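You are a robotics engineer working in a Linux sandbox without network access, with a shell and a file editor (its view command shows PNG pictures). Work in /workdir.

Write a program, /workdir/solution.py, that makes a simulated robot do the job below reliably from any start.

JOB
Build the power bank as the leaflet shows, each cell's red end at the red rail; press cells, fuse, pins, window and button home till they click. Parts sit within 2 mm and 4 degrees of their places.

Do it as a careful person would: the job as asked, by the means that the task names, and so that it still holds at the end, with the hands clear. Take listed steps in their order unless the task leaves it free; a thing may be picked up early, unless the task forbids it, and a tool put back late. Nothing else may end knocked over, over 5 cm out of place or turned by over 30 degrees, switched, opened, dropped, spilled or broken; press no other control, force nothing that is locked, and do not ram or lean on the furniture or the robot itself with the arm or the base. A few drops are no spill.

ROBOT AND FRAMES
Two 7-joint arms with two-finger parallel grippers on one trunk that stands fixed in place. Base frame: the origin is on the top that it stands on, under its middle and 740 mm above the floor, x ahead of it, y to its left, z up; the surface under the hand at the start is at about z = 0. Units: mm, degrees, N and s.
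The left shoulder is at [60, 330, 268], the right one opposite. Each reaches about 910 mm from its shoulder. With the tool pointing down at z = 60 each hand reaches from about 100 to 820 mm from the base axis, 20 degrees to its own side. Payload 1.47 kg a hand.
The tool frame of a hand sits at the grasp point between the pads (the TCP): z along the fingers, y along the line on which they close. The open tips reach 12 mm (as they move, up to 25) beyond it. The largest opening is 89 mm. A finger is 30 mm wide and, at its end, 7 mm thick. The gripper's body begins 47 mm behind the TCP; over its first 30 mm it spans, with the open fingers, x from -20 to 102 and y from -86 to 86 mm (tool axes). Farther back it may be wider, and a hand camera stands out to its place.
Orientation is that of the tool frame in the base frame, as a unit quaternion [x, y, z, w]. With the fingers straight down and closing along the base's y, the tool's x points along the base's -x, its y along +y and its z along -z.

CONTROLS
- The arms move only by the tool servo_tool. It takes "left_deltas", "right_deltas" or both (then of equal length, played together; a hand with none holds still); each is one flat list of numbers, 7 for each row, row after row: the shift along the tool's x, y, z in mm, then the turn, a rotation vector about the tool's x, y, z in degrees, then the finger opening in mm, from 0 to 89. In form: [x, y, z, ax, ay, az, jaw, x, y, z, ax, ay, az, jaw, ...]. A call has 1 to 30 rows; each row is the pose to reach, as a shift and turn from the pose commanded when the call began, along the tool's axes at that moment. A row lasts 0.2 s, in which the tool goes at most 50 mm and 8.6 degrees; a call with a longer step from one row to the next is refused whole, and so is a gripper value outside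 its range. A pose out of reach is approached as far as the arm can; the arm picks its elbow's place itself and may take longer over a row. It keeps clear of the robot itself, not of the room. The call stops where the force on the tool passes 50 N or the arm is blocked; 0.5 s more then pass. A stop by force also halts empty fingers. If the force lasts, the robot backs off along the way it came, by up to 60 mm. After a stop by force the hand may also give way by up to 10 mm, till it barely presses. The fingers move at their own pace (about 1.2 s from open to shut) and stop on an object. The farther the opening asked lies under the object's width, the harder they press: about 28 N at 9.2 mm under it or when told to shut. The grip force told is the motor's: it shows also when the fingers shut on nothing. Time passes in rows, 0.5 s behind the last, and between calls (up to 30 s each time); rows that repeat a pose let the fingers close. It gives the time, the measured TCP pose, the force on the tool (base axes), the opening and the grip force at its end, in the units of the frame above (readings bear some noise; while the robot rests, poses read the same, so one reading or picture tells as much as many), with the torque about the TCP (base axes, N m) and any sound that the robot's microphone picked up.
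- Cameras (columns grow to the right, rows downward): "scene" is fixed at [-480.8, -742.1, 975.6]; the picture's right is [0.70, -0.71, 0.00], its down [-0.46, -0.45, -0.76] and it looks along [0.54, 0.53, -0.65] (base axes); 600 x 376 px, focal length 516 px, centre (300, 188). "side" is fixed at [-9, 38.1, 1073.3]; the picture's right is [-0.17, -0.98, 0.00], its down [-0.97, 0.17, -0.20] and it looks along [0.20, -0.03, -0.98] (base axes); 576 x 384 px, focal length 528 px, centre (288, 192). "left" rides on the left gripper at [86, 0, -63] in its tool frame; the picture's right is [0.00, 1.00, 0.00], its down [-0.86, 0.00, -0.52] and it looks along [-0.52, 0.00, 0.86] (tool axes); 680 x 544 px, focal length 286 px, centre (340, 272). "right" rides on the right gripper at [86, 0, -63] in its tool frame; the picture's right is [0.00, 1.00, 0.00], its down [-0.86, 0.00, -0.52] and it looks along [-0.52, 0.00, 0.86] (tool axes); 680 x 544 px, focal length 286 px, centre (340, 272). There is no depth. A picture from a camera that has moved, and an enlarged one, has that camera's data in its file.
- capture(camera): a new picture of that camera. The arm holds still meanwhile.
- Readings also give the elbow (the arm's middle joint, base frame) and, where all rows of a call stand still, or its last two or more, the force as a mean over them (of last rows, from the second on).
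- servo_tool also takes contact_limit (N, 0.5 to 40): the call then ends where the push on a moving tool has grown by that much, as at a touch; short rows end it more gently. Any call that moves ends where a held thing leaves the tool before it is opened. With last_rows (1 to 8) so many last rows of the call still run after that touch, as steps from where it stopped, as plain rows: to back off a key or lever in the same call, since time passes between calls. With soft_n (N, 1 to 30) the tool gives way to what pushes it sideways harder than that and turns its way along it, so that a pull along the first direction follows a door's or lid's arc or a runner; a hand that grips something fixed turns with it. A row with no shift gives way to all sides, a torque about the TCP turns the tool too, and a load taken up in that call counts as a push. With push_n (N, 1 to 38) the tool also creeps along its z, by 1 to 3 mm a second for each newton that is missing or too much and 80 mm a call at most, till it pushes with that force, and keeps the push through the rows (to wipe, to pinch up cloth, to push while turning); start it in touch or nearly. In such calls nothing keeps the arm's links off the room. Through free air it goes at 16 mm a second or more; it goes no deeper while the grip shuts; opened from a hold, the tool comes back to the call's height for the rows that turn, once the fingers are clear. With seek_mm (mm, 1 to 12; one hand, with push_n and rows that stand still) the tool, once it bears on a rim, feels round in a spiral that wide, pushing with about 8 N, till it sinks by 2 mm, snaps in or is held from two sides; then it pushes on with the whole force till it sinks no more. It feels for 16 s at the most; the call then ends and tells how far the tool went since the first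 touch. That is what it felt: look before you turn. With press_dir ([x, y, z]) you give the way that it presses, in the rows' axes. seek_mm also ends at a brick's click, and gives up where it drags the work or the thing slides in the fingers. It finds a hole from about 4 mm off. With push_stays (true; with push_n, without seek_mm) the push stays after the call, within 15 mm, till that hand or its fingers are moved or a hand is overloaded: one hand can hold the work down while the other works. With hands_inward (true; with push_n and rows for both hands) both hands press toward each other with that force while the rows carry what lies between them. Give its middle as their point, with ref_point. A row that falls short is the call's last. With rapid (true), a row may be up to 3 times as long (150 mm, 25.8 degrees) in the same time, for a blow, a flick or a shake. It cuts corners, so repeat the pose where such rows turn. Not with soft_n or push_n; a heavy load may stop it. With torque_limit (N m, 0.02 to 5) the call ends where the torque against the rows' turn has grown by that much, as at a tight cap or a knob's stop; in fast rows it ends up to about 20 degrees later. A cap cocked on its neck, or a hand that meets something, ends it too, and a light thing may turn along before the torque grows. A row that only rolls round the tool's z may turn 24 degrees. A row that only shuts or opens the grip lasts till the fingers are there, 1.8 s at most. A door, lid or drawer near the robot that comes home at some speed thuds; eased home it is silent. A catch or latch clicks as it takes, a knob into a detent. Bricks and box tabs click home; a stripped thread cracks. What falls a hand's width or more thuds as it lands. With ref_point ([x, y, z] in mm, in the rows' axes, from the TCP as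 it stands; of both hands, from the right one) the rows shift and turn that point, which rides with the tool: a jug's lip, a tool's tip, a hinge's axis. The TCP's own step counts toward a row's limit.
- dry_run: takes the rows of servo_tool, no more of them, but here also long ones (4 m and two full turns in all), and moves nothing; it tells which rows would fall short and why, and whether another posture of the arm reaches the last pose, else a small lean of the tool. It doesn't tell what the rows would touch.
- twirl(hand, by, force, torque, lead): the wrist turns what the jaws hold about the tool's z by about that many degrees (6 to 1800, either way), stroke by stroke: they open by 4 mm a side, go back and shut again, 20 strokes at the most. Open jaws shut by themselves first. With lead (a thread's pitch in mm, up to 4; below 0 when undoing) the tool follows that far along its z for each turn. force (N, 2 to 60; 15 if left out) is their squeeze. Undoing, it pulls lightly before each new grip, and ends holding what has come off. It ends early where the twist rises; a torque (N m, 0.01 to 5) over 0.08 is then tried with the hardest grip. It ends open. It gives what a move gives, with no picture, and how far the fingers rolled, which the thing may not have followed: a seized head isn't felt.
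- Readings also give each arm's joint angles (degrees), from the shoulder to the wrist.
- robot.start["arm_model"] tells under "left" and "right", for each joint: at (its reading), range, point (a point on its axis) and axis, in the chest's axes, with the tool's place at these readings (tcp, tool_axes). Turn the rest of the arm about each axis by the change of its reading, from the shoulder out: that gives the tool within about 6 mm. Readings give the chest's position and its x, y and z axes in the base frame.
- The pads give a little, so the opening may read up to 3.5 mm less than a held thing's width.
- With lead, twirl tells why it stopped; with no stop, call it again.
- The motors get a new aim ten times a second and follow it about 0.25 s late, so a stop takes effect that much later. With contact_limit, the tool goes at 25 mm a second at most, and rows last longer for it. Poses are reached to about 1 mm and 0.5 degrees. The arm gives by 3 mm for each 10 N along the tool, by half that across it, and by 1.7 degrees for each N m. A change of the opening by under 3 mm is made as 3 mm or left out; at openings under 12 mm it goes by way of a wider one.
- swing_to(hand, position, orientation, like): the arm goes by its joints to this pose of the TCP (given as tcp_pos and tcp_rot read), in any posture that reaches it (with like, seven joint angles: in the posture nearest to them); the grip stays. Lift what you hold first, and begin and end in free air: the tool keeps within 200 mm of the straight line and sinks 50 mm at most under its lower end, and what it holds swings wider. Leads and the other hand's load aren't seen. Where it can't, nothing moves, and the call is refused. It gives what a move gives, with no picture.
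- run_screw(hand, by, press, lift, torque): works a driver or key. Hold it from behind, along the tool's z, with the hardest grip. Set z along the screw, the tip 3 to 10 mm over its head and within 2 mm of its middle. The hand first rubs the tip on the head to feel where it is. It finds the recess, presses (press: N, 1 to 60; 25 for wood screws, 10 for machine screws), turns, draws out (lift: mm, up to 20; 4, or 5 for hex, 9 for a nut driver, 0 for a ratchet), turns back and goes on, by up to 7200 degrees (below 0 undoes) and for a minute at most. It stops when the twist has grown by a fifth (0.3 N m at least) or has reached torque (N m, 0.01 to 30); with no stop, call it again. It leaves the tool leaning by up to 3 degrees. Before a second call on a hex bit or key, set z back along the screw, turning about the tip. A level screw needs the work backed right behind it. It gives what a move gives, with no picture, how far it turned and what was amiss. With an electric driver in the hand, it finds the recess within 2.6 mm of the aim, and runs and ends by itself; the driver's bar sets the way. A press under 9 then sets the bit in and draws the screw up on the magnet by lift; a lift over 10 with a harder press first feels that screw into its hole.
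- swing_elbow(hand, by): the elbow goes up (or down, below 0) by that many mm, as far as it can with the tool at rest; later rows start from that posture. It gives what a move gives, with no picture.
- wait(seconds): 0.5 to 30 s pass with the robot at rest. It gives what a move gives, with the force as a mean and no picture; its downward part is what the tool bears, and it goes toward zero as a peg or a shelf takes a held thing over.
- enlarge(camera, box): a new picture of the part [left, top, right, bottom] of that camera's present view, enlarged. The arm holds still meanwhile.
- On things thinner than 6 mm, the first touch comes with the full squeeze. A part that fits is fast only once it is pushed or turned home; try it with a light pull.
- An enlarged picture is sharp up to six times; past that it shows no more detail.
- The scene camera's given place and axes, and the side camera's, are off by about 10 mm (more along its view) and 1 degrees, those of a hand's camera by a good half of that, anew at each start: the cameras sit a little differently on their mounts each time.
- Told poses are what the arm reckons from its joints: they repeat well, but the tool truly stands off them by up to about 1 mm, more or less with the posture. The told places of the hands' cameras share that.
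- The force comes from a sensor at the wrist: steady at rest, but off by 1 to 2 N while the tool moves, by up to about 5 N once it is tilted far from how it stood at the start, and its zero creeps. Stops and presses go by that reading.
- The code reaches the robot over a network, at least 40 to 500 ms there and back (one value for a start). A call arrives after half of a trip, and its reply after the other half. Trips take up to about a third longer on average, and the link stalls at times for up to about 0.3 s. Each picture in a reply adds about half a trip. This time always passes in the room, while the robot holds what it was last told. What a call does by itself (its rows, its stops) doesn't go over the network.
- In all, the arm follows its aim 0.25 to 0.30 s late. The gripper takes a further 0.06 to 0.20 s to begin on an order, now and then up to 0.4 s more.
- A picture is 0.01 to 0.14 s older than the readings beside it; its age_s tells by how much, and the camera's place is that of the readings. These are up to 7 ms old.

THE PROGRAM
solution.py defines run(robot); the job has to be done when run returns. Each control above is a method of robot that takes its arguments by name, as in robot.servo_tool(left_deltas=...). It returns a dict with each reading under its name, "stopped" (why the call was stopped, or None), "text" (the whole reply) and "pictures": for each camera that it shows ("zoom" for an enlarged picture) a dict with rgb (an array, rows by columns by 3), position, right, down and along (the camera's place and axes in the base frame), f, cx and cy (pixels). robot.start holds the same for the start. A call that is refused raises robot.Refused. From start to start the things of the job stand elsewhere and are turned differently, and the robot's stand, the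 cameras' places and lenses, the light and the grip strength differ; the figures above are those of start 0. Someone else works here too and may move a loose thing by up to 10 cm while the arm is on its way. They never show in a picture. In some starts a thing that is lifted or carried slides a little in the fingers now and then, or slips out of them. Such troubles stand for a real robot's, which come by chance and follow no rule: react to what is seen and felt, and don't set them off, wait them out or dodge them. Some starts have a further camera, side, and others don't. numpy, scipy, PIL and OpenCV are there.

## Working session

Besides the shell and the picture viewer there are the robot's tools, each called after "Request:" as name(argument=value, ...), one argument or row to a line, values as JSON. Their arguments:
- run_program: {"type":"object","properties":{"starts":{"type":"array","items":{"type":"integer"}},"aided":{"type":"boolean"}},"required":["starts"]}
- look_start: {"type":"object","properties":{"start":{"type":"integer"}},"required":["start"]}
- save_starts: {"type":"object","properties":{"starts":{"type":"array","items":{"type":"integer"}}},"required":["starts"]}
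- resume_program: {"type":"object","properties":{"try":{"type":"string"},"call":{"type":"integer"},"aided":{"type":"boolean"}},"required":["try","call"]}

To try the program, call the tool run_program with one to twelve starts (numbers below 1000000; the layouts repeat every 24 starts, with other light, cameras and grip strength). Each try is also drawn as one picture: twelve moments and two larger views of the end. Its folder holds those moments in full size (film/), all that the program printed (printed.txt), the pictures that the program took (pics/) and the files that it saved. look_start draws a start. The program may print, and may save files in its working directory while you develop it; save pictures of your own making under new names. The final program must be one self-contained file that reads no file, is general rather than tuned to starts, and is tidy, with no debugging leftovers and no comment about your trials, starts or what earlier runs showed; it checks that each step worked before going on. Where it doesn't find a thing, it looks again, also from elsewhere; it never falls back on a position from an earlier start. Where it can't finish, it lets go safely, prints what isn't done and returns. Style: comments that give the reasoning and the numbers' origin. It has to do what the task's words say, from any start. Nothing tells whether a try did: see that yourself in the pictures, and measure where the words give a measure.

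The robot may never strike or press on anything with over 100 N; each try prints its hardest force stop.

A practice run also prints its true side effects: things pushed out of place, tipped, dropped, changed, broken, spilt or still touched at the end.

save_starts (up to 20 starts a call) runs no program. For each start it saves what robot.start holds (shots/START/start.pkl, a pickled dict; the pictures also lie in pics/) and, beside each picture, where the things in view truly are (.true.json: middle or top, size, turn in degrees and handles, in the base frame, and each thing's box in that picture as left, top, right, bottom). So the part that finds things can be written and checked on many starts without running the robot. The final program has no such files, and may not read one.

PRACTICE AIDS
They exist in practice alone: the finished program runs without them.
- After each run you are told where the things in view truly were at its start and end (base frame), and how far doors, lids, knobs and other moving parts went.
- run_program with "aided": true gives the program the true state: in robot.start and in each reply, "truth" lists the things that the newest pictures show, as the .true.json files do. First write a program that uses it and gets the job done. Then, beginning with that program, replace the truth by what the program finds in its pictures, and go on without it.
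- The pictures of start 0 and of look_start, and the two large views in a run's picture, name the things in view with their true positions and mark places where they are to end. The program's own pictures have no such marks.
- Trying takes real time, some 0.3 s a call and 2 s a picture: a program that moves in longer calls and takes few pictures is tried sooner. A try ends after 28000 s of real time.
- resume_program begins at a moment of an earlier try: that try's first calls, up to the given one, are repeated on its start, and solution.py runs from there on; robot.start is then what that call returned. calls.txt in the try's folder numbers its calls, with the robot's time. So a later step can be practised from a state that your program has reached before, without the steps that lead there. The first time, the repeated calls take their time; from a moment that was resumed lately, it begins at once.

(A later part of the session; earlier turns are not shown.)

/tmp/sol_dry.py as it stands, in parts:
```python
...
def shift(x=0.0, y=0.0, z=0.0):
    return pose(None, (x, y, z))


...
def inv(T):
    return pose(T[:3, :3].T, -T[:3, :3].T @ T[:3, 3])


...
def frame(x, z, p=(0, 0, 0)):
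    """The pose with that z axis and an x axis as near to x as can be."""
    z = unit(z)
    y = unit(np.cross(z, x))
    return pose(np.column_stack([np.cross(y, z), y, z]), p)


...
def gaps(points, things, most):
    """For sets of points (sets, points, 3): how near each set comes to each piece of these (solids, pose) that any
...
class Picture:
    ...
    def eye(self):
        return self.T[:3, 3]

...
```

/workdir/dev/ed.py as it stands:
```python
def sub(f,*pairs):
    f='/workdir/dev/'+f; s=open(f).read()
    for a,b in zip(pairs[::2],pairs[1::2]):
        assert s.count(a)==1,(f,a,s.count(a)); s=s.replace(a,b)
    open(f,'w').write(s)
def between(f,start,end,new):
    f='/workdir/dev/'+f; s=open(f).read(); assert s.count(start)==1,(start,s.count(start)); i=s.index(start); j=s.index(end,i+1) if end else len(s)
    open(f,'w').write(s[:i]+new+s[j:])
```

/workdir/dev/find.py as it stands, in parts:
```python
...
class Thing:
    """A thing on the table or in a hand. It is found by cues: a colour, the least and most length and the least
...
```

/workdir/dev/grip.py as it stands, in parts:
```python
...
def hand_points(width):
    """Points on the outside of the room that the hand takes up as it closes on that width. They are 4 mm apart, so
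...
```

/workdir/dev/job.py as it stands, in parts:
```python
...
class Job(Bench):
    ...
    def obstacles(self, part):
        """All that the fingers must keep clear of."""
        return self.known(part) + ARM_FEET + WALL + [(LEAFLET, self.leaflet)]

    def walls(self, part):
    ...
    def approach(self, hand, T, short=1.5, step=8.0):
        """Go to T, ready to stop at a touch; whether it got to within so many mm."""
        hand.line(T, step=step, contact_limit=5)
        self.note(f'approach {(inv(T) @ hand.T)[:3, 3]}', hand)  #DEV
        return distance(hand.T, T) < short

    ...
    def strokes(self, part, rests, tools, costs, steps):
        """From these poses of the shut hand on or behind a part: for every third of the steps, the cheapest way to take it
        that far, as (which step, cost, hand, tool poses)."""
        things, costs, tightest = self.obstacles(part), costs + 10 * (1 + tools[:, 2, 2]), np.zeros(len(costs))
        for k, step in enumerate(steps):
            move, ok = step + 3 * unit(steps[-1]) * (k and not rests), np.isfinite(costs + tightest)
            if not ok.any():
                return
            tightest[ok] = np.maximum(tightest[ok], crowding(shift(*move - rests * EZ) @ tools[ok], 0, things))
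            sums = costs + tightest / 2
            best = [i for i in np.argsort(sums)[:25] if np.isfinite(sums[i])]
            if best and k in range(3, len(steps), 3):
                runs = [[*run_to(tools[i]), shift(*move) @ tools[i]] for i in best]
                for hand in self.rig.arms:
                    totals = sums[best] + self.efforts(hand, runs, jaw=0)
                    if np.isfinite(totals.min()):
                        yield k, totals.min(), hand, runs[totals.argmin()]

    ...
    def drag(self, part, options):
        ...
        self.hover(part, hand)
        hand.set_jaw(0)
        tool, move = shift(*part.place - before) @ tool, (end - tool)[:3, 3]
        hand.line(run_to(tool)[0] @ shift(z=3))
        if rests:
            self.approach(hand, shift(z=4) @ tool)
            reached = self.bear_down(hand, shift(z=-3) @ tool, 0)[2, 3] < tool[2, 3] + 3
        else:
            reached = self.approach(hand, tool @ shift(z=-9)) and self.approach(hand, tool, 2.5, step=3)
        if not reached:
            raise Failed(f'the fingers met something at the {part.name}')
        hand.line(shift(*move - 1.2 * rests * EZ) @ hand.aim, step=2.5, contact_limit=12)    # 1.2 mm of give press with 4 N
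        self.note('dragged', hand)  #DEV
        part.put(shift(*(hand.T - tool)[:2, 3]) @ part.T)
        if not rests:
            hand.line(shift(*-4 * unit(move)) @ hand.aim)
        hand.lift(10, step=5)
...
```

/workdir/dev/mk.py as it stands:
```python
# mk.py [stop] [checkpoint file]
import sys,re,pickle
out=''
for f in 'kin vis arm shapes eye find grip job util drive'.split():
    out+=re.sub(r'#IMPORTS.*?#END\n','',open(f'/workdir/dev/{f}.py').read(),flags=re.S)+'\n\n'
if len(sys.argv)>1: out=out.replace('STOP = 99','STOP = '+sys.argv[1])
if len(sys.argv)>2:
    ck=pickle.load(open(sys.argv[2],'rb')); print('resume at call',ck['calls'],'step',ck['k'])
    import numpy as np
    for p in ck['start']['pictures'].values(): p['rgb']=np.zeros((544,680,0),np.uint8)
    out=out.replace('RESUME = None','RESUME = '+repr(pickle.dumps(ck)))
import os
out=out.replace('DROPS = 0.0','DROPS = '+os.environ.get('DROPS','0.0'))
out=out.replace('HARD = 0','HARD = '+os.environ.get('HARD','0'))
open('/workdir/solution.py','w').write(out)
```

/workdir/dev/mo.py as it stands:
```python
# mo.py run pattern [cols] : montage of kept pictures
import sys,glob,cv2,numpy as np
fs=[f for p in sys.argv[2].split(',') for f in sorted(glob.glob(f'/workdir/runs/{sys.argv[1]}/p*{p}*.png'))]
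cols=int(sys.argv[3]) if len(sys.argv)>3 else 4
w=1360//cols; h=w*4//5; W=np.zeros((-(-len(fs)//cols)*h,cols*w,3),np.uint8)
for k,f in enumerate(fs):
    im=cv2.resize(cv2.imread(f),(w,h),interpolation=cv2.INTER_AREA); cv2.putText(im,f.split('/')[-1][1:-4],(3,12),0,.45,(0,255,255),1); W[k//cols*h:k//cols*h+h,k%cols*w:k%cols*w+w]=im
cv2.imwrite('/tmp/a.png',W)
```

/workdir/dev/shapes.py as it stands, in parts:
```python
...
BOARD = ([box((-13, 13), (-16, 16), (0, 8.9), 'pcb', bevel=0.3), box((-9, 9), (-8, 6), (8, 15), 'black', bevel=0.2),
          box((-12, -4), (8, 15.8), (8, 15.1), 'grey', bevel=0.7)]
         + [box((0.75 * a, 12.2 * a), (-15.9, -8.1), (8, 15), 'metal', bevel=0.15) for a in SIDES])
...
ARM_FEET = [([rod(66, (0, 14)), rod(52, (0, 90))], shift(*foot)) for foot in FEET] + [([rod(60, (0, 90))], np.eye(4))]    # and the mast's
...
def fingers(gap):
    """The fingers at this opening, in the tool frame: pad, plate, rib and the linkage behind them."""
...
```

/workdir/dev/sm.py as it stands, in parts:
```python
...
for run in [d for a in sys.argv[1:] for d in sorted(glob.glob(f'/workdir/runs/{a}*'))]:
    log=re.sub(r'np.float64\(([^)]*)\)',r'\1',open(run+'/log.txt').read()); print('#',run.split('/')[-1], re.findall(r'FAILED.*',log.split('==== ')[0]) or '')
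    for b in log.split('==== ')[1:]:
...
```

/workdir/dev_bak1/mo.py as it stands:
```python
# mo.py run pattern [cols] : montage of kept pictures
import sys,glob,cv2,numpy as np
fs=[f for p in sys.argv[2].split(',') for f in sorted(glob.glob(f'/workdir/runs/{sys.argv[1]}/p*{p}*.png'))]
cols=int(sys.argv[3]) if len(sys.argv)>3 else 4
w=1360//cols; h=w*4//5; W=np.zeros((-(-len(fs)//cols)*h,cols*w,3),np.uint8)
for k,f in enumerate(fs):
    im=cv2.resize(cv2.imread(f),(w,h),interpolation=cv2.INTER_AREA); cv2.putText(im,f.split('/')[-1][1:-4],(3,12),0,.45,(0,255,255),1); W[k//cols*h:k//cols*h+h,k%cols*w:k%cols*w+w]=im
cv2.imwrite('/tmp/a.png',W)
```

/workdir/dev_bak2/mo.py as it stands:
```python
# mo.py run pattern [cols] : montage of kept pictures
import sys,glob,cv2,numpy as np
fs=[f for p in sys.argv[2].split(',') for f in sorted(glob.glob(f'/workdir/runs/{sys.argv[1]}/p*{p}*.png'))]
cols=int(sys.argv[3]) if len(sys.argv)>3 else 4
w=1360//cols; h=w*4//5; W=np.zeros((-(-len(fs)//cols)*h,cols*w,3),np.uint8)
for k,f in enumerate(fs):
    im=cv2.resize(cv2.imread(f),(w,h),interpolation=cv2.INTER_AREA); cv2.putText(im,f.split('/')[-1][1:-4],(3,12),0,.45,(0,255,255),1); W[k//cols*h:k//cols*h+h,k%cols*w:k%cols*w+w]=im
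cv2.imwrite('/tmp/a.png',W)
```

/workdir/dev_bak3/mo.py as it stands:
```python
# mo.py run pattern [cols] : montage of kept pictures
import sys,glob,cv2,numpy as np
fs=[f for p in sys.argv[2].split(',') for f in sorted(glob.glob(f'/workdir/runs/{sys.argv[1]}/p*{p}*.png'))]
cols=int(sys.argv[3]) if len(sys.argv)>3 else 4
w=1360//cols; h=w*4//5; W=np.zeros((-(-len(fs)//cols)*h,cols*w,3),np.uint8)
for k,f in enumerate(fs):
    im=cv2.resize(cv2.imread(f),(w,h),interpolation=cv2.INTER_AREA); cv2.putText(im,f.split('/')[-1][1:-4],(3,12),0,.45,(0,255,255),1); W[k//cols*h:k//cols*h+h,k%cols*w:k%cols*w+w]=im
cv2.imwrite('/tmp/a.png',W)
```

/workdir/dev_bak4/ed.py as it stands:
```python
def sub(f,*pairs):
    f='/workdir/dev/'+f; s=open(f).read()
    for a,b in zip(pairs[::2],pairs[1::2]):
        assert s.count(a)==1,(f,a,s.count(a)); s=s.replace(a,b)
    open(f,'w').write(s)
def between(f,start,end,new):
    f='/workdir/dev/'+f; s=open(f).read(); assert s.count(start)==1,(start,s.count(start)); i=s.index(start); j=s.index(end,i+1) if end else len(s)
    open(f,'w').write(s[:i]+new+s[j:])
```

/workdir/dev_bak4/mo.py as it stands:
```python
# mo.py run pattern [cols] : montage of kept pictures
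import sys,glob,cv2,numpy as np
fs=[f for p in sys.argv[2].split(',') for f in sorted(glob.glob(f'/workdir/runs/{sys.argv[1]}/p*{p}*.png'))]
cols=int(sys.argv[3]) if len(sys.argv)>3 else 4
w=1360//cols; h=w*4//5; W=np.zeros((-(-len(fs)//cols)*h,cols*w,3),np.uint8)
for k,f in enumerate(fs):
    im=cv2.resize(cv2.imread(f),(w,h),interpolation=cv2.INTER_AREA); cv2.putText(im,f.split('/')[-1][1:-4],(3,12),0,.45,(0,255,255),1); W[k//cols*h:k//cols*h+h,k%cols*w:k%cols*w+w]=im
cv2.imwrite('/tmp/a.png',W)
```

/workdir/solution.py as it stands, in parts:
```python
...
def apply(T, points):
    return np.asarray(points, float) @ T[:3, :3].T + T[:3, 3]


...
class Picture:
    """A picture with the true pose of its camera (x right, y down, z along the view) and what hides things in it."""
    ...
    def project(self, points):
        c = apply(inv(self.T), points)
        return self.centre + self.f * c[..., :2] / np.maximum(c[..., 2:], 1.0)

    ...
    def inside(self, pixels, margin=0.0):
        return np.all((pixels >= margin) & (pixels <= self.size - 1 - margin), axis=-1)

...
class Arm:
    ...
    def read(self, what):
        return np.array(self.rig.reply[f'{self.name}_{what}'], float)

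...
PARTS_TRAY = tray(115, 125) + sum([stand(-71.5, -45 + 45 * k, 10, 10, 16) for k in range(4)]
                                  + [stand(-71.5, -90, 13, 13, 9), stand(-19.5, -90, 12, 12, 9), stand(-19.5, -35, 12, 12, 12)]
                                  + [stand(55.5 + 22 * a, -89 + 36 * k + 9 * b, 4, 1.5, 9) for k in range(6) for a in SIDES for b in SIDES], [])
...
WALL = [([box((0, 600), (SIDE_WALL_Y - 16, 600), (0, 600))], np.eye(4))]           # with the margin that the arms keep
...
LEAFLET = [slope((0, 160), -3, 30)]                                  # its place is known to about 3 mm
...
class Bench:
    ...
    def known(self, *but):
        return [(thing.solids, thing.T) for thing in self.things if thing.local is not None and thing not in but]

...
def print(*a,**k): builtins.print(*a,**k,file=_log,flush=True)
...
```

```bash
cd /workdir; python3 dev/sm.py 040; for s in 61 43 28 40 48 54; do echo "# $s"; sed 's/np.float64//g' runs/040_start$s/log.txt | grep -E "^(====|drag|grasp|FAILED|SLIPPED|inspect|gone|   !!|hover|fallen)" | cut -c1-190; done
```

```text
# 040_start28 
0 boa c78:
0 fus c78: i88 [drag] i95 [drag] i95 R113
0 end c147:
# 040_start40 
0 boa c72:
0 tor c72: i81 L89
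0 boa c98: i67 [drag] hov64 <FAILED the fingers met something at the board 118> i70 [drag] hov66 <FAILED the fingers met something at the board 140> i69 [drag] hov67 <FAILED the fingers met something at the board 161> i72 [drag] hov69 <FAILED the fingers met something at the board 190> i72 [drag] hov69 i71 R80
0 end c246:
# 040_start43 
0 boa c75:
0 pin c75: i95 L90
0 tor c94: i81 L56 <FAILED the left hand missed the torch 115> i13 <FAILED the torch is not where it was 125> <Traceback (most recent call last):>
# 040_start48 
0 boa c74:
0 pin c74: i100 [drag] i102 [drag] i101 R77
0 end c138:
# 040_start54 
0 boa c72:
0 pin c72: i100 [drag] i5 <FAILED the pin is not where it was 102> i97 R48
0 fus c130: i91 L89
0 end c149:
# 040_start61 
0 boa c77:
0 pin c77: i99 [drag] i96 R84
0 tor c130: i87 R71
0 fus c161: i93 [drag] i98 R93
0 end c220:
# 61
==== 0 board call 77 clock 116 real 181 cpu 47 rss 266
==== 0 pin call 77 [129.39 257.41   6.34]
inspect pin 0.99 [129.39 257.41   6.34] [129.89 257.2    6.8 ] up [ 0.04  1.   -0.  ]
drag pin right push 127 [129.89 257.2    6.8 ] [-19.5  -33.77   0.  ] [-0.11  0.59 -0.8 ] [0.95 0.31 0.09] foot [ 7.15 21.4 ]
hover pin 0.92 [-1.88  1.44  0.92  0.06  0.02 -0.1 ] lean 37.0 p024
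dragged #95 200.1 right [124.8, 237.2, 37.7] F [-1.2, 1.8, 4.4] gap 0.0 23.1 
fallen pin [107.82 226.15   7.72] [(0.96, [124.0, 233.0, 7.0], np.True_), (0.96, [124.0, 233.0, 7.0], np.True_), (0.96, [124.0, 233.0, 7.0], np.True_), (0.96, [124.0, 233.0, 7.0], np.True_)]
inspect pin 0.96 [107.82 226.15   7.72] [124.29 233.46   6.65] up [-0.07  1.   -0.  ]
grasp right 13.6 [12.04  0.   19.71] [-0.97 -0.    0.26]  foot [11.19]
hover pin 0.93 [-0.3   0.88  0.45  0.05  0.06 -0.09] lean 15.0 p027
==== 0 torch call 130 [181.14 375.07   7.39]
inspect torch 0.87 [181.14 375.07   7.39] [181.42 374.77   7.6 ] up [ 0. -0.  1.]
grasp right 26.0 [-9.5   0.   28.12] [ 0. -0. -1.]  foot [11.65]
hover torch 0.83 [ 0.19  0.37  0.32  0.01 -0.11  0.07] lean 0.0 p030
==== 0 fuse call 161 [214.05 160.29   7.08]
inspect fuse 0.93 [214.05 160.29   7.08] [214.12 160.09   6.6 ] up [ 0.  1. -0.]
drag fuse right top 118 [214.12 160.09   6.6 ] [18.   31.18  0.  ] [ 0.  0. -1.] [0. 1. 0.] foot [69.16 76.37]
hover fuse 0.93 [-0.14 -0.1   0.21 -0.08  0.06 -0.43] lean 0.0 p033
dragged #188 411.6 right [232.6, 205.2, 34.8] F [-0.9, -0.2, 2.9] gap 0.0 22.3 
inspect fuse 0.98 [231.49 191.23   6.81] [229.35 186.99   6.6 ] up [ 0.  1. -0.]
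grasp right 18.8 [ 6.05  0.   24.06] [-1.  0.  0.]  foot [79.46]
hover fuse 0.96 [ 1.24  0.1   0.26 -0.01 -0.01  0.06] lean 0.0 p036
==== 0 end call 220
# 43
==== 0 board call 75 clock 106 real 178 cpu 49 rss 269
==== 0 pin call 75 [139.78 247.66   9.78]
inspect pin 0.95 [139.78 247.66   9.78] [139.5  247.53   9.79] up [-0.01  0.93 -0.36]
grasp left 5.0 [ 3.12  0.   29.33] [-0.5  -0.    0.87]  foot [25.7]
hover pin 0.76 [-0.19  0.04  0.3  -0.01 -0.    0.08] lean 39.0 p024
==== 0 torch call 94 [163.5  373.09   7.55]
inspect torch 0.81 [163.5  373.09   7.55] [163.46 373.29   7.69] up [-0. -0.  1.]
grasp left 16.0 [-14.83   0.    36.37] [ 0.71  0.   -0.71]  foot [9.]
hover torch 0.91 [ 0.58 -0.44 -0.11  0.08  0.03  0.45] lean 45.0 p027
FAILED the left hand missed the torch 115
fallen torch [164.04 372.84   7.58] [(0.13, [147.0, 353.0, 13.0], np.True_), (0.09, [144.0, 351.0, 10.0], np.True_), (0.08, [148.0, 353.0, 14.0], np.True_), (0.08, [133.0, 350.0, 3.0], np.Tr
inspect torch 0.13 [164.04 372.84   7.58] [146.62 353.44  13.44] up [-0.48  0.08 -0.87]
FAILED the torch is not where it was 125
fallen torch [164.04 372.84  15.  ] [(0.15, [128.0, 363.0, 10.0], np.True_), (0.15, [133.0, 336.0, 15.0], np.True_), (0.12, [129.0, 348.0, 7.0], np.True_), (0.11, [126.0, 356.0, -1.0], np.Tr
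# 28
==== 0 board call 78 clock 120 real 162 cpu 39 rss 266
==== 0 fuse call 78 [196.39 162.44   7.12]
inspect fuse 0.88 [196.39 162.44   7.12] [196.77 161.72   6.73] up [ 0.  1. -0.]
drag fuse right push 195 [196.77 161.72   6.73] [15.  0.  0.] [-0.26  0.24 -0.94] [-0.96 -0.03  0.26] foot [ 95.53 104.66]
hover fuse 0.86 [ 0.23  0.16  0.08  0.05 -0.04 -0.  ] lean 21.0 p024
dragged #92 192.0 right [187.6, 161.2, 34.3] F [-0.3, -0.2, -0.3] gap 0.0 22.9 
inspect fuse 0.95 [212.61 161.62   6.81] [206.31 158.11   6.64] up [0. 1. 0.]
drag fuse right top 139 [206.31 158.11   6.64] [12.   20.78  0.  ] [ 0.  0. -1.] [0. 1. 0.] foot [69.16 69.43]
hover fuse 0.91 [ 0.06 -0.39  0.23 -0.    0.03 -0.44] lean 1.0 p027
dragged #120 258.2 right [216.1, 175.6, 33.6] F [-0.4, -0.3, 2.8] gap 0.0 22.0 
inspect fuse 0.95 [217.87 178.24   6.87] [218.24 178.22   6.4 ] up [ 0.  1. -0.]
grasp right 18.8 [-11.16   0.    24.4 ] [-0.97  0.   -0.26]  foot [78.]
hover fuse 0.92 [ 0.21 -0.01  0.23 -0.04  0.03  0.  ] lean 15.0 p030
==== 0 end call 147
# 40
==== 0 board call 72 clock 98 real 155 cpu 38 rss 266
==== 0 torch call 72 [154.48 378.61   6.42]
inspect torch 0.81 [154.48 378.61   6.42] [153.38 379.14   7.45] up [0. 0. 1.]
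grasp left 26.0 [ 7.18  0.   31.17] [-0.5   0.   -0.87]  foot [10.85]
hover torch 0.82 [-0.62  0.43 -0.01  0.03 -0.    0.14] lean 30.0 p024
==== 0 board call 98 [163.67 325.95   6.67]
fallen board [163.67 325.95   6.67] [(0.65, [163.0, 326.0, 7.0], np.True_), (0.65, [163.0, 326.0, 7.0], np.True_), (0.65, [163.0, 326.0, 7.0], np.True_), (0.65, [163.0, 326.0, 7.0], np.True_
inspect board 0.67 [163.67 325.95   6.67] [163.73 326.7    7.47] up [0. 0. 1.]
drag board left push 121 [163.73 326.7    7.47] [19.5  33.77  0.  ] [-0.69 -0.09 -0.72] [-0.3  -0.87  0.39] foot [14.35 30.92]
hover board 0.64 [ 0.53 -0.03 -0.4  -0.   -0.02 -0.17] lean 44.0 p027
FAILED the fingers met something at the board 118
fallen board [164.25 326.67   7.07] [(0.61, [163.0, 328.0, 6.0], np.True_), (0.61, [163.0, 328.0, 6.0], np.True_), (0.61, [163.0, 328.0, 6.0], np.True_), (0.61, [163.0, 328.0, 6.0], np.True_
inspect board 0.7 [164.25 326.67   7.07] [163.39 328.37   7.16] up [0. 0. 1.]
drag board left push 117 [163.39 328.37   7.16] [19.5  33.77  0.  ] [-0.74 -0.05 -0.68] [-0.01 -1.    0.08] foot [13.88 30.  ]
hover board 0.66 [-0.42  0.56 -0.54  0.01 -0.21  0.04] lean 47.0 p030
FAILED the fingers met something at the board 140
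fallen board [162.95 328.92   6.62] [(0.62, [161.0, 328.0, 6.0], np.True_), (0.62, [161.0, 328.0, 6.0], np.True_), (0.62, [161.0, 328.0, 6.0], np.True_), (0.62, [161.0, 328.0, 6.0], np.True_
inspect board 0.69 [162.95 328.92   6.62] [162.07 328.15   7.14] up [0. 0. 1.]
drag board left push 136 [162.07 328.15   7.14] [19.5  33.77  0.  ] [-0.56  0.15 -0.81] [-0.35 -0.93  0.07] foot [ 8.18 24.14]
hover board 0.67 [ 0.53  0.28 -0.32  0.01  0.05  0.14] lean 36.0 p033
FAILED the fingers met something at the board 161
inspect board 0.72 [162.61 328.44   6.83] [162.04 327.73   7.52] up [0. 0. 1.]
drag board left push 140 [162.04 327.73   7.52] [19.5  33.77  0.  ] [-0.69  0.17 -0.7 ] [-0.37 -0.92  0.14] foot [ 8.14 23.96]
hover board 0.69 [ 0.62  0.03 -0.8  -0.01  0.05  0.  ] lean 46.0 p036
FAILED the fingers met something at the board 190
inspect board 0.72 [162.67 327.75   6.72] [161.73 327.91   7.18] up [0. 0. 1.]
drag board left push 150 [161.73 327.91   7.18] [19.5  33.77  0.  ] [-0.57  0.38 -0.73] [-0.41 -0.9  -0.16] foot [ 7.95 23.08]
hover board 0.69 [ 0.92  0.03 -0.55 -0.04  0.14  0.14] lean 43.0 p039
dragged #209 427.3 left [187.1, 328.0, 33.5] F [-1.0, 0.3, 3.7] gap 0.0 22.5 
inspect board 0.71 [183.5  360.51   6.63] [179.71 359.05   7.16] up [0. 0. 1.]
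grasp right 26.0 [-17.     0.    27.12] [ 0.  0. -1.]  foot [12.42]
hover board 0.78 [-0.22 -1.69 -0.65  0.01 -0.1  -0.27] lean 0.0 p042
==== 0 end call 246
# 48
==== 0 board call 74 clock 110 real 158 cpu 40 rss 268
==== 0 pin call 74 [140.88 373.95   9.94]
inspect pin 1.0 [140.88 373.95   9.94] [140.06 374.24   6.77] up [ 0.16  0.99 -0.  ]
drag pin left push 140 [140.06 374.24   6.77] [ 33.77 -19.5    0.  ] [-0.71  0.02 -0.7 ] [-0.69  0.16  0.7 ] foot [ 4.68 18.47]
hover pin 0.95 [-0.18 -0.2   0.03  0.01  0.   -0.02] lean 45.0 p023
dragged #88 185.1 left [160.1, 383.5, 36.8] F [-1.9, 1.3, 3.7] gap 0.0 22.9 ["stopped in row 12 (left hand): the force on the tool changed by as much as was asked; the commanded pose now lie
inspect pin 1.02 [159.86 363.24   6.79] [152.59 368.     6.87] up [ 0.06  1.   -0.  ]
drag pin right push 99 [152.59 368.     6.87] [ 33.77 -19.5    0.  ] [-0.41  0.41 -0.82] [0.56 0.82 0.12] foot [10.12 32.56]
hover pin 0.93 [-0.12  0.15  0.03 -0.   -0.   -0.03] lean 35.0 p026
dragged #113 245.7 right [194.2, 368.3, 30.7] F [0.0, -0.5, 0.2] gap 0.0 22.7 
inspect pin 1.01 [186.59 348.13   6.9 ] [196.95 343.93   6.83] up [-0.09  1.   -0.  ]
grasp right 25.05 [10.5   0.53 20.65] [ 0. -1.  0.]  foot [23.8]
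hover pin 0.94 [-0.24  0.41  0.22 -0.03  0.01 -0.13] lean 15.0 p029
==== 0 end call 138
# 54
==== 0 board call 72 clock 123 real 181 cpu 47 rss 265
==== 0 pin call 72 [141.   380.97   6.3 ]
inspect pin 1.0 [141.   380.97   6.3 ] [141.43 379.82   6.79] up [-0.12  0.99 -0.  ]
drag pin left push 96 [141.43 379.82   6.79] [ 33.77 -19.5    0.  ] [-0.7   0.12 -0.71] [-0.08 -0.99 -0.1 ] foot [ 6.99 21.25]
hover pin 0.95 [ 0.13 -0.13  0.15  0.   -0.01  0.23] lean 45.0 p023
dragged #86 204.4 left [173.3, 375.3, 29.0] F [-0.2, 0.1, 0.0] gap 0.0 22.5 ['head pan, tilt: [-0.8, 64.9]']
fallen pin [174.63 359.63   6.95] [] p024
inspect pin 0.05 [174.63 359.63   6.95] [169.63 354.63   6.78] up [-0.12  0.99 -0.  ]
FAILED the pin is not where it was 102
fallen pin [174.63 359.63  15.  ] [(0.97, [209.0, 328.0, 7.0], np.True_), (0.97, [209.0, 328.0, 7.0], np.True_), (0.97, [209.0, 328.0, 7.0], np.True_), (0.97, [209.0, 328.0, 7.0], np.True_)]
inspect pin 0.97 [208.53 327.72   7.2 ] [208.43 328.18   7.03] up [0.06 1.   0.  ]
grasp right 5.0 [-18.95   0.    19.37] [-1. -0. -0.]  foot [32.73]
hover pin 0.93 [ 1.01 -0.76 -0.14 -0.   -0.    0.04] lean 0.0 p030
==== 0 fuse call 130 [264.77 157.94   6.18]
inspect fuse 0.91 [264.77 157.94   6.18] [264.94 157.54   6.62] up [0. 1. 0.]
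grasp left 18.8 [12.74  0.   22.91] [-0.87  0.    0.5 ]  foot [148.32]
hover fuse 0.87 [ 0.25 -0.12 -0.05  0.03  0.01 -0.18] lean 30.0 p033
==== 0 end call 149
```

```bash
cd /workdir; sed 's/np.float64//g' runs/040_start40/log.txt | awk '/==== 0 board call 98/,0' | grep -E "^(approach|drag|hover)" | cut -c1-150 | head -24; python3 dev/mo.py 040_start40 025,026,027,030 4; cat > /tmp/t9.py <<'EOF'
import sys; sys.path.insert(0,'/workdir/dev')
import pickle,numpy as np,cv2,glob
g={}; import os; os.chdir('/tmp'); exec(open('/workdir/solution.py').read(),g)
globals().update({k:v for k,v in g.items() if k not in('print',)})
run='/workdir/runs/040_start40/'
d=pickle.load(open(run+'fall_p028.pkl','rb'))
def load(n):
    f=glob.glob(run+n+'*.pkl')[0]; s=pickle.load(open(f,'rb')); s['rgb']=cv2.imread(f[:-3]+'png')[...,::-1].copy()
    return Picture(s,s['tool']@s['mount'],[])
T=dict(d['things'])['parts tray']; print(T)
ims=[]
for n in ('p028','p029'):
    pic=load(n); im=cv2.imread(glob.glob(run+n+'*.png')[0])
    for s in PARTS_TRAY[:5]:
        for e in s.ends:
            p=pic.project(apply(T,np.linspace(*e,300)))
            for u,v in p[pic.inside(p)]: im[int(v),int(u)]=(0,0,255)
    ims.append(im)
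cv2.imwrite('/tmp/b.png',np.hstack(ims))
EOF
python3 /tmp/t9.py
```

```text
drag board left push 121 [163.73 326.7    7.47] [19.5  33.77  0.  ] [-0.69 -0.09 -0.72] [-0.3  -0.87  0.39] foot [14.35 30.92]
hover board 0.64 [ 0.53 -0.03 -0.4  -0.   -0.02 -0.17] lean 44.0 p027
approach [0.08 0.06 0.56] #117 216.4 left [182.3, 304.3, 41.6] F [-0.3, 1.5, 0.4] gap 0.0 23.0 
approach [-0.05 -0.5  -4.51] #118 217.6 left [180.0, 303.8, 38.4] F [-0.6, 1.6, 0.2] gap 0.0 22.5 ["stopped in row 3 (left hand): the force on the too
drag board left push 117 [163.39 328.37   7.16] [19.5  33.77  0.  ] [-0.74 -0.05 -0.68] [-0.01 -1.    0.08] foot [13.88 30.  ]
hover board 0.66 [-0.42  0.56 -0.54  0.01 -0.21  0.04] lean 47.0 p030
approach [-0.51  0.26  0.48] #139 274.8 left [180.2, 303.9, 37.0] F [-0.9, 2.0, -0.2] gap 0.0 22.7 
approach [-0.38  0.26 -7.03] #140 276.0 left [179.1, 303.7, 36.0] F [0.1, 2.0, 0.9] gap 0.0 22.4 ["stopped in row 3 (left hand): the force on the tool
drag board left push 136 [162.07 328.15   7.14] [19.5  33.77  0.  ] [-0.56  0.15 -0.81] [-0.35 -0.93  0.07] foot [ 8.18 24.14]
hover board 0.67 [ 0.53  0.28 -0.32  0.01  0.05  0.14] lean 36.0 p033
approach [ 0.21  0.42 -0.38] #160 333.4 left [172.5, 299.1, 42.5] F [-0.1, 1.3, 0.0] gap 0.0 22.5 
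approach [ 0.32  0.15 -4.14] #161 334.9 left [169.7, 299.7, 38.1] F [-0.7, 1.2, 0.3] gap 0.0 22.9 ["stopped in row 4 (left hand): the force on the too
drag board left push 140 [162.04 327.73   7.52] [19.5  33.77  0.  ] [-0.69  0.17 -0.7 ] [-0.37 -0.92  0.14] foot [ 8.14 23.96]
hover board 0.69 [ 0.62  0.03 -0.8  -0.01  0.05  0.  ] lean 46.0 p036
approach [-0.54  0.1  -0.  ] #189 380.1 left [175.2, 298.7, 38.7] F [-0.5, 1.7, -0.4] gap 0.0 23.1 
approach [-0.55  0.11 -6.7 ] #190 381.4 left [173.6, 299.1, 37.1] F [-0.2, 1.7, 0.4] gap 0.0 22.6 ["stopped in row 3 (left hand): the force on the too
drag board left push 150 [161.73 327.91   7.18] [19.5  33.77  0.  ] [-0.57  0.38 -0.73] [-0.41 -0.9  -0.16] foot [ 7.95 23.08]
hover board 0.69 [ 0.92  0.03 -0.55 -0.04  0.14  0.14] lean 43.0 p039
approach [-0.53  0.22  0.24] #207 422.1 left [171.3, 292.6, 37.9] F [-0.6, 1.3, -0.6] gap 0.0 23.0 
approach [-0.69  0.63 -2.3 ] #208 423.5 left [167.4, 295.3, 33.5] F [-0.8, 1.2, 0.3] gap 0.0 22.5 ["stopped in row 3 (left hand): the force on the too
dragged #209 427.3 left [187.1, 328.0, 33.5] F [-1.0, 0.3, 3.7] gap 0.0 22.5 
hover board 0.78 [-0.22 -1.69 -0.65  0.01 -0.1  -0.27] lean 0.0 p042
approach [-0.32  0.11  0.12] #235 473.4 right [196.1, 356.8, 35.0] F [0.1, 0.4, -0.2] gap 31.7 0.0 
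approach [-0.13  0.4   0.12] #236 474.8 right [196.3, 356.5, 24.8] F [0.2, 0.4, -0.1] gap 31.7 0.0 
[[  1.     0.     0.   257.84]
 [ -0.     1.    -0.   185.92]
 [ -0.     0.     1.    -1.16]
 [  0.     0.     0.     1.  ]]
```

View /tmp/b.png

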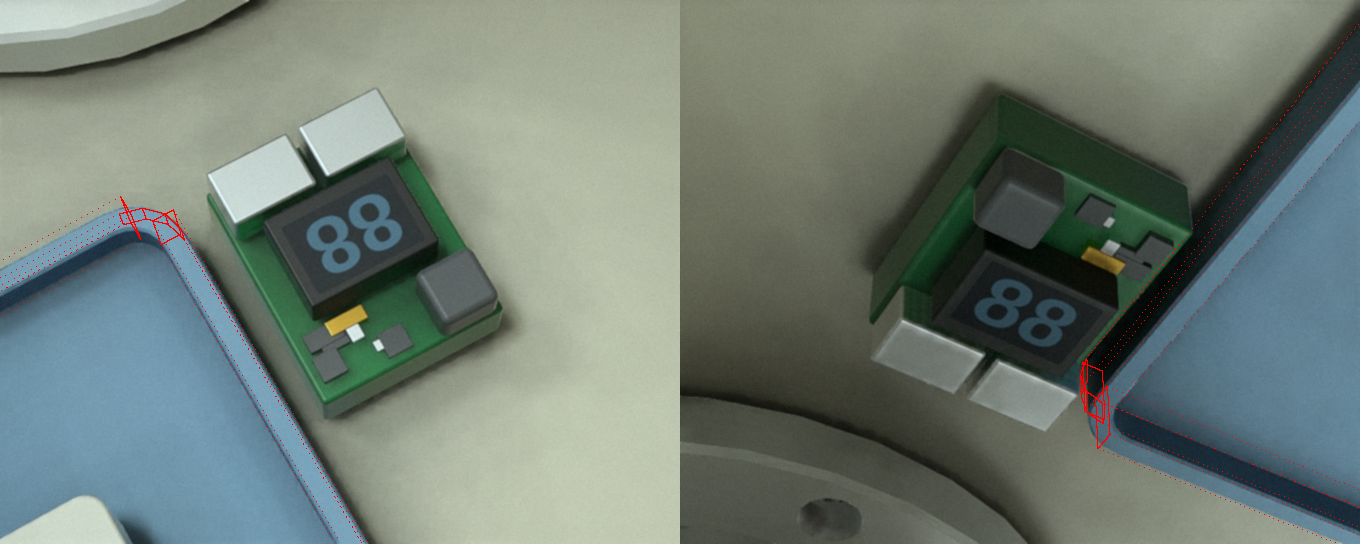

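```bash
cd /workdir; cat >> /tmp/t9.py <<'EOF'
B=None
for f in sorted(glob.glob(run+'fall_*.pkl')): print(f[-8:],pickle.load(open(f,'rb'))['place'])
ck=pickle.load(open(run+'ck0.pkl','rb')); B=dict(ck['things'])['board']; print(B)
for p,z,x,b,short in (([180.0, 303.8, 38.4],[-0.69,-0.09,-0.72],[-0.3,-0.87,0.39],[163.73+.5,326.7,7.47],4.5),([179.1,303.7,36.0],[-0.74,-0.05,-0.68],[-0.01,-1,0.08],[163.39-.4,328.37+.5,7.16],7),([169.7,299.7,38.1],[-0.56,0.15,-0.81],[-0.35,-0.93,0.07],[162.07+.5,328.15,7.14],4.1),([173.6,299.1,37.1],[-0.69,0.17,-0.7],[-0.37,-0.92,0.14],[162.04+.6,327.73,7.52],6.7)):
    Bb=B.copy(); Bb[:2,3]=b[:2]; Bb[2,3]=0
    for s in (0,short):
        tool=frame(x,z,p)@shift(z=s); P=apply(tool,hand_points(0))[None]
        print(s,'tray',gaps(P,[(PARTS_TRAY,shift(z=1.16)@T)],20).min().round(1),'board',gaps(P,[(BOARD,Bb)],20).min().round(1),'low',P[0,:,2].min().round(1),'foot',gaps(P,ARM_FEET,30).min().round(1), 'skin',gaps(apply(inv(tool)@Bb,Thing('b',BOARD,[]).skin)[None],[(fingers(0.0),np.eye(4))],20).min().round(1))
EOF
python3 /tmp/t9.py | tail -16; python3 dev/mo.py 040_start40 027,028,030,031,033,034,036,037 4
```

```text
 [  0.     0.     0.     1.  ]]
p025.pkl [163.67 325.95   6.67]
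p028.pkl [164.25 326.67   7.07]
p031.pkl [162.95 328.92   6.62]
[[ -0.02   1.    -0.02 165.73]
 [ -1.    -0.02   0.02 326.2 ]
 [  0.02   0.02   1.    -1.46]
 [  0.     0.     0.     1.  ]]
0 tray 2.4 board 3.0 low 11.9 foot 30.0 skin 2.8
4.5 tray -0.5 board 1.5 low 8.7 foot 30.0 skin 1.2
0 tray 4.0 board 1.9 low 13.5 foot 30.0 skin 2.1
7 tray -0.5 board 0.2 low 8.8 foot 27.0 skin 0.4
0 tray 4.0 board 3.6 low 13.5 foot 26.5 skin 3.4
4.1 tray 0.9 board 1.7 low 10.2 foot 24.1 skin 1.6
0 tray 4.0 board 3.8 low 13.5 foot 29.1 skin 3.6
6.7 tray -0.3 board 0.1 low 8.8 foot 24.4 skin 0.5
```

View /tmp/a.png

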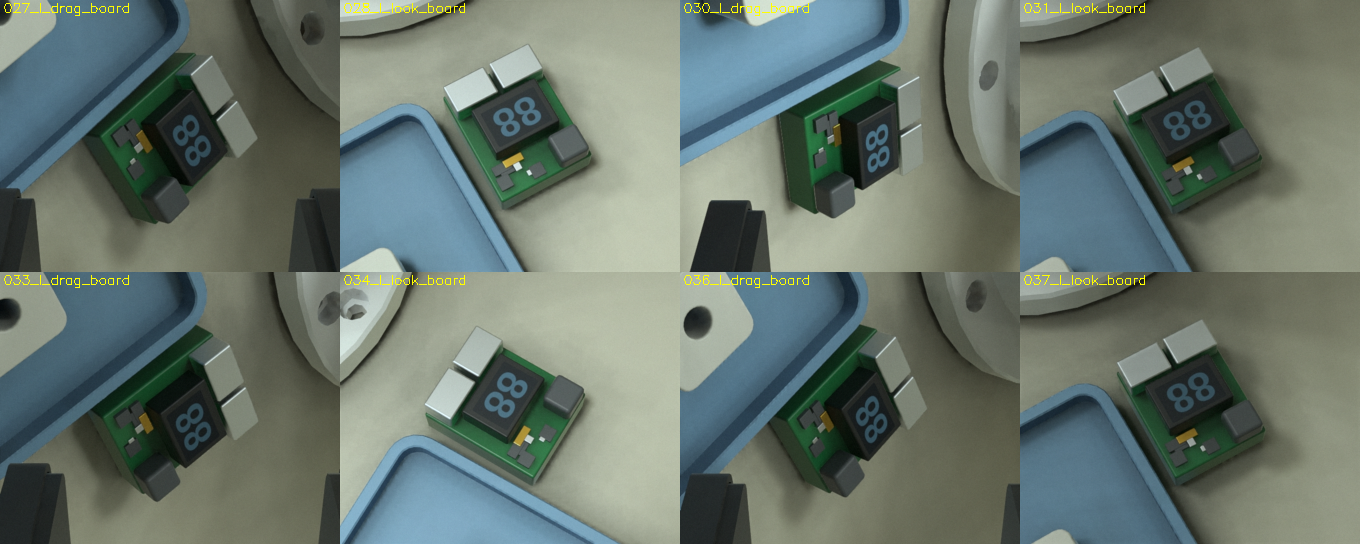

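```bash
cd /workdir/dev; cat > /tmp/e.py <<'EOF'
from ed import *
sub('job.py','''        """All that the fingers must keep clear of."""
        return self.known(part) + ARM_FEET + WALL + [(LEAFLET, self.leaflet)]
''','''        """All that the fingers must keep clear of. A thing that was seen a mm too low is still no lower than the table."""
        things = [(thing.solids, shift(z=max(0, -apply(thing.T, thing.points)[:, 2].min())) @ thing.T)
                  for thing in self.things if thing.local is not None and thing is not part]
        return things + ARM_FEET + WALL + [(LEAFLET, self.leaflet)]
''',"sums = costs + tightest / 2","sums = costs + tightest",
"self.approach(hand, tool, 2.5, step=3)","self.approach(hand, tool, 6, step=3)")
EOF
PYTHONPATH=. python3 /tmp/e.py; cd ..; python3 dev/mk.py; grep -n "^DROPS\|^HARD\|^STOP\|^RESUME" solution.py; rm -rf runs/00* runs/01* runs/02*
```

```text
2597:RESUME = None
2598:STOP = 99
2612:DROPS = 0.0
2636:HARD = 0
```

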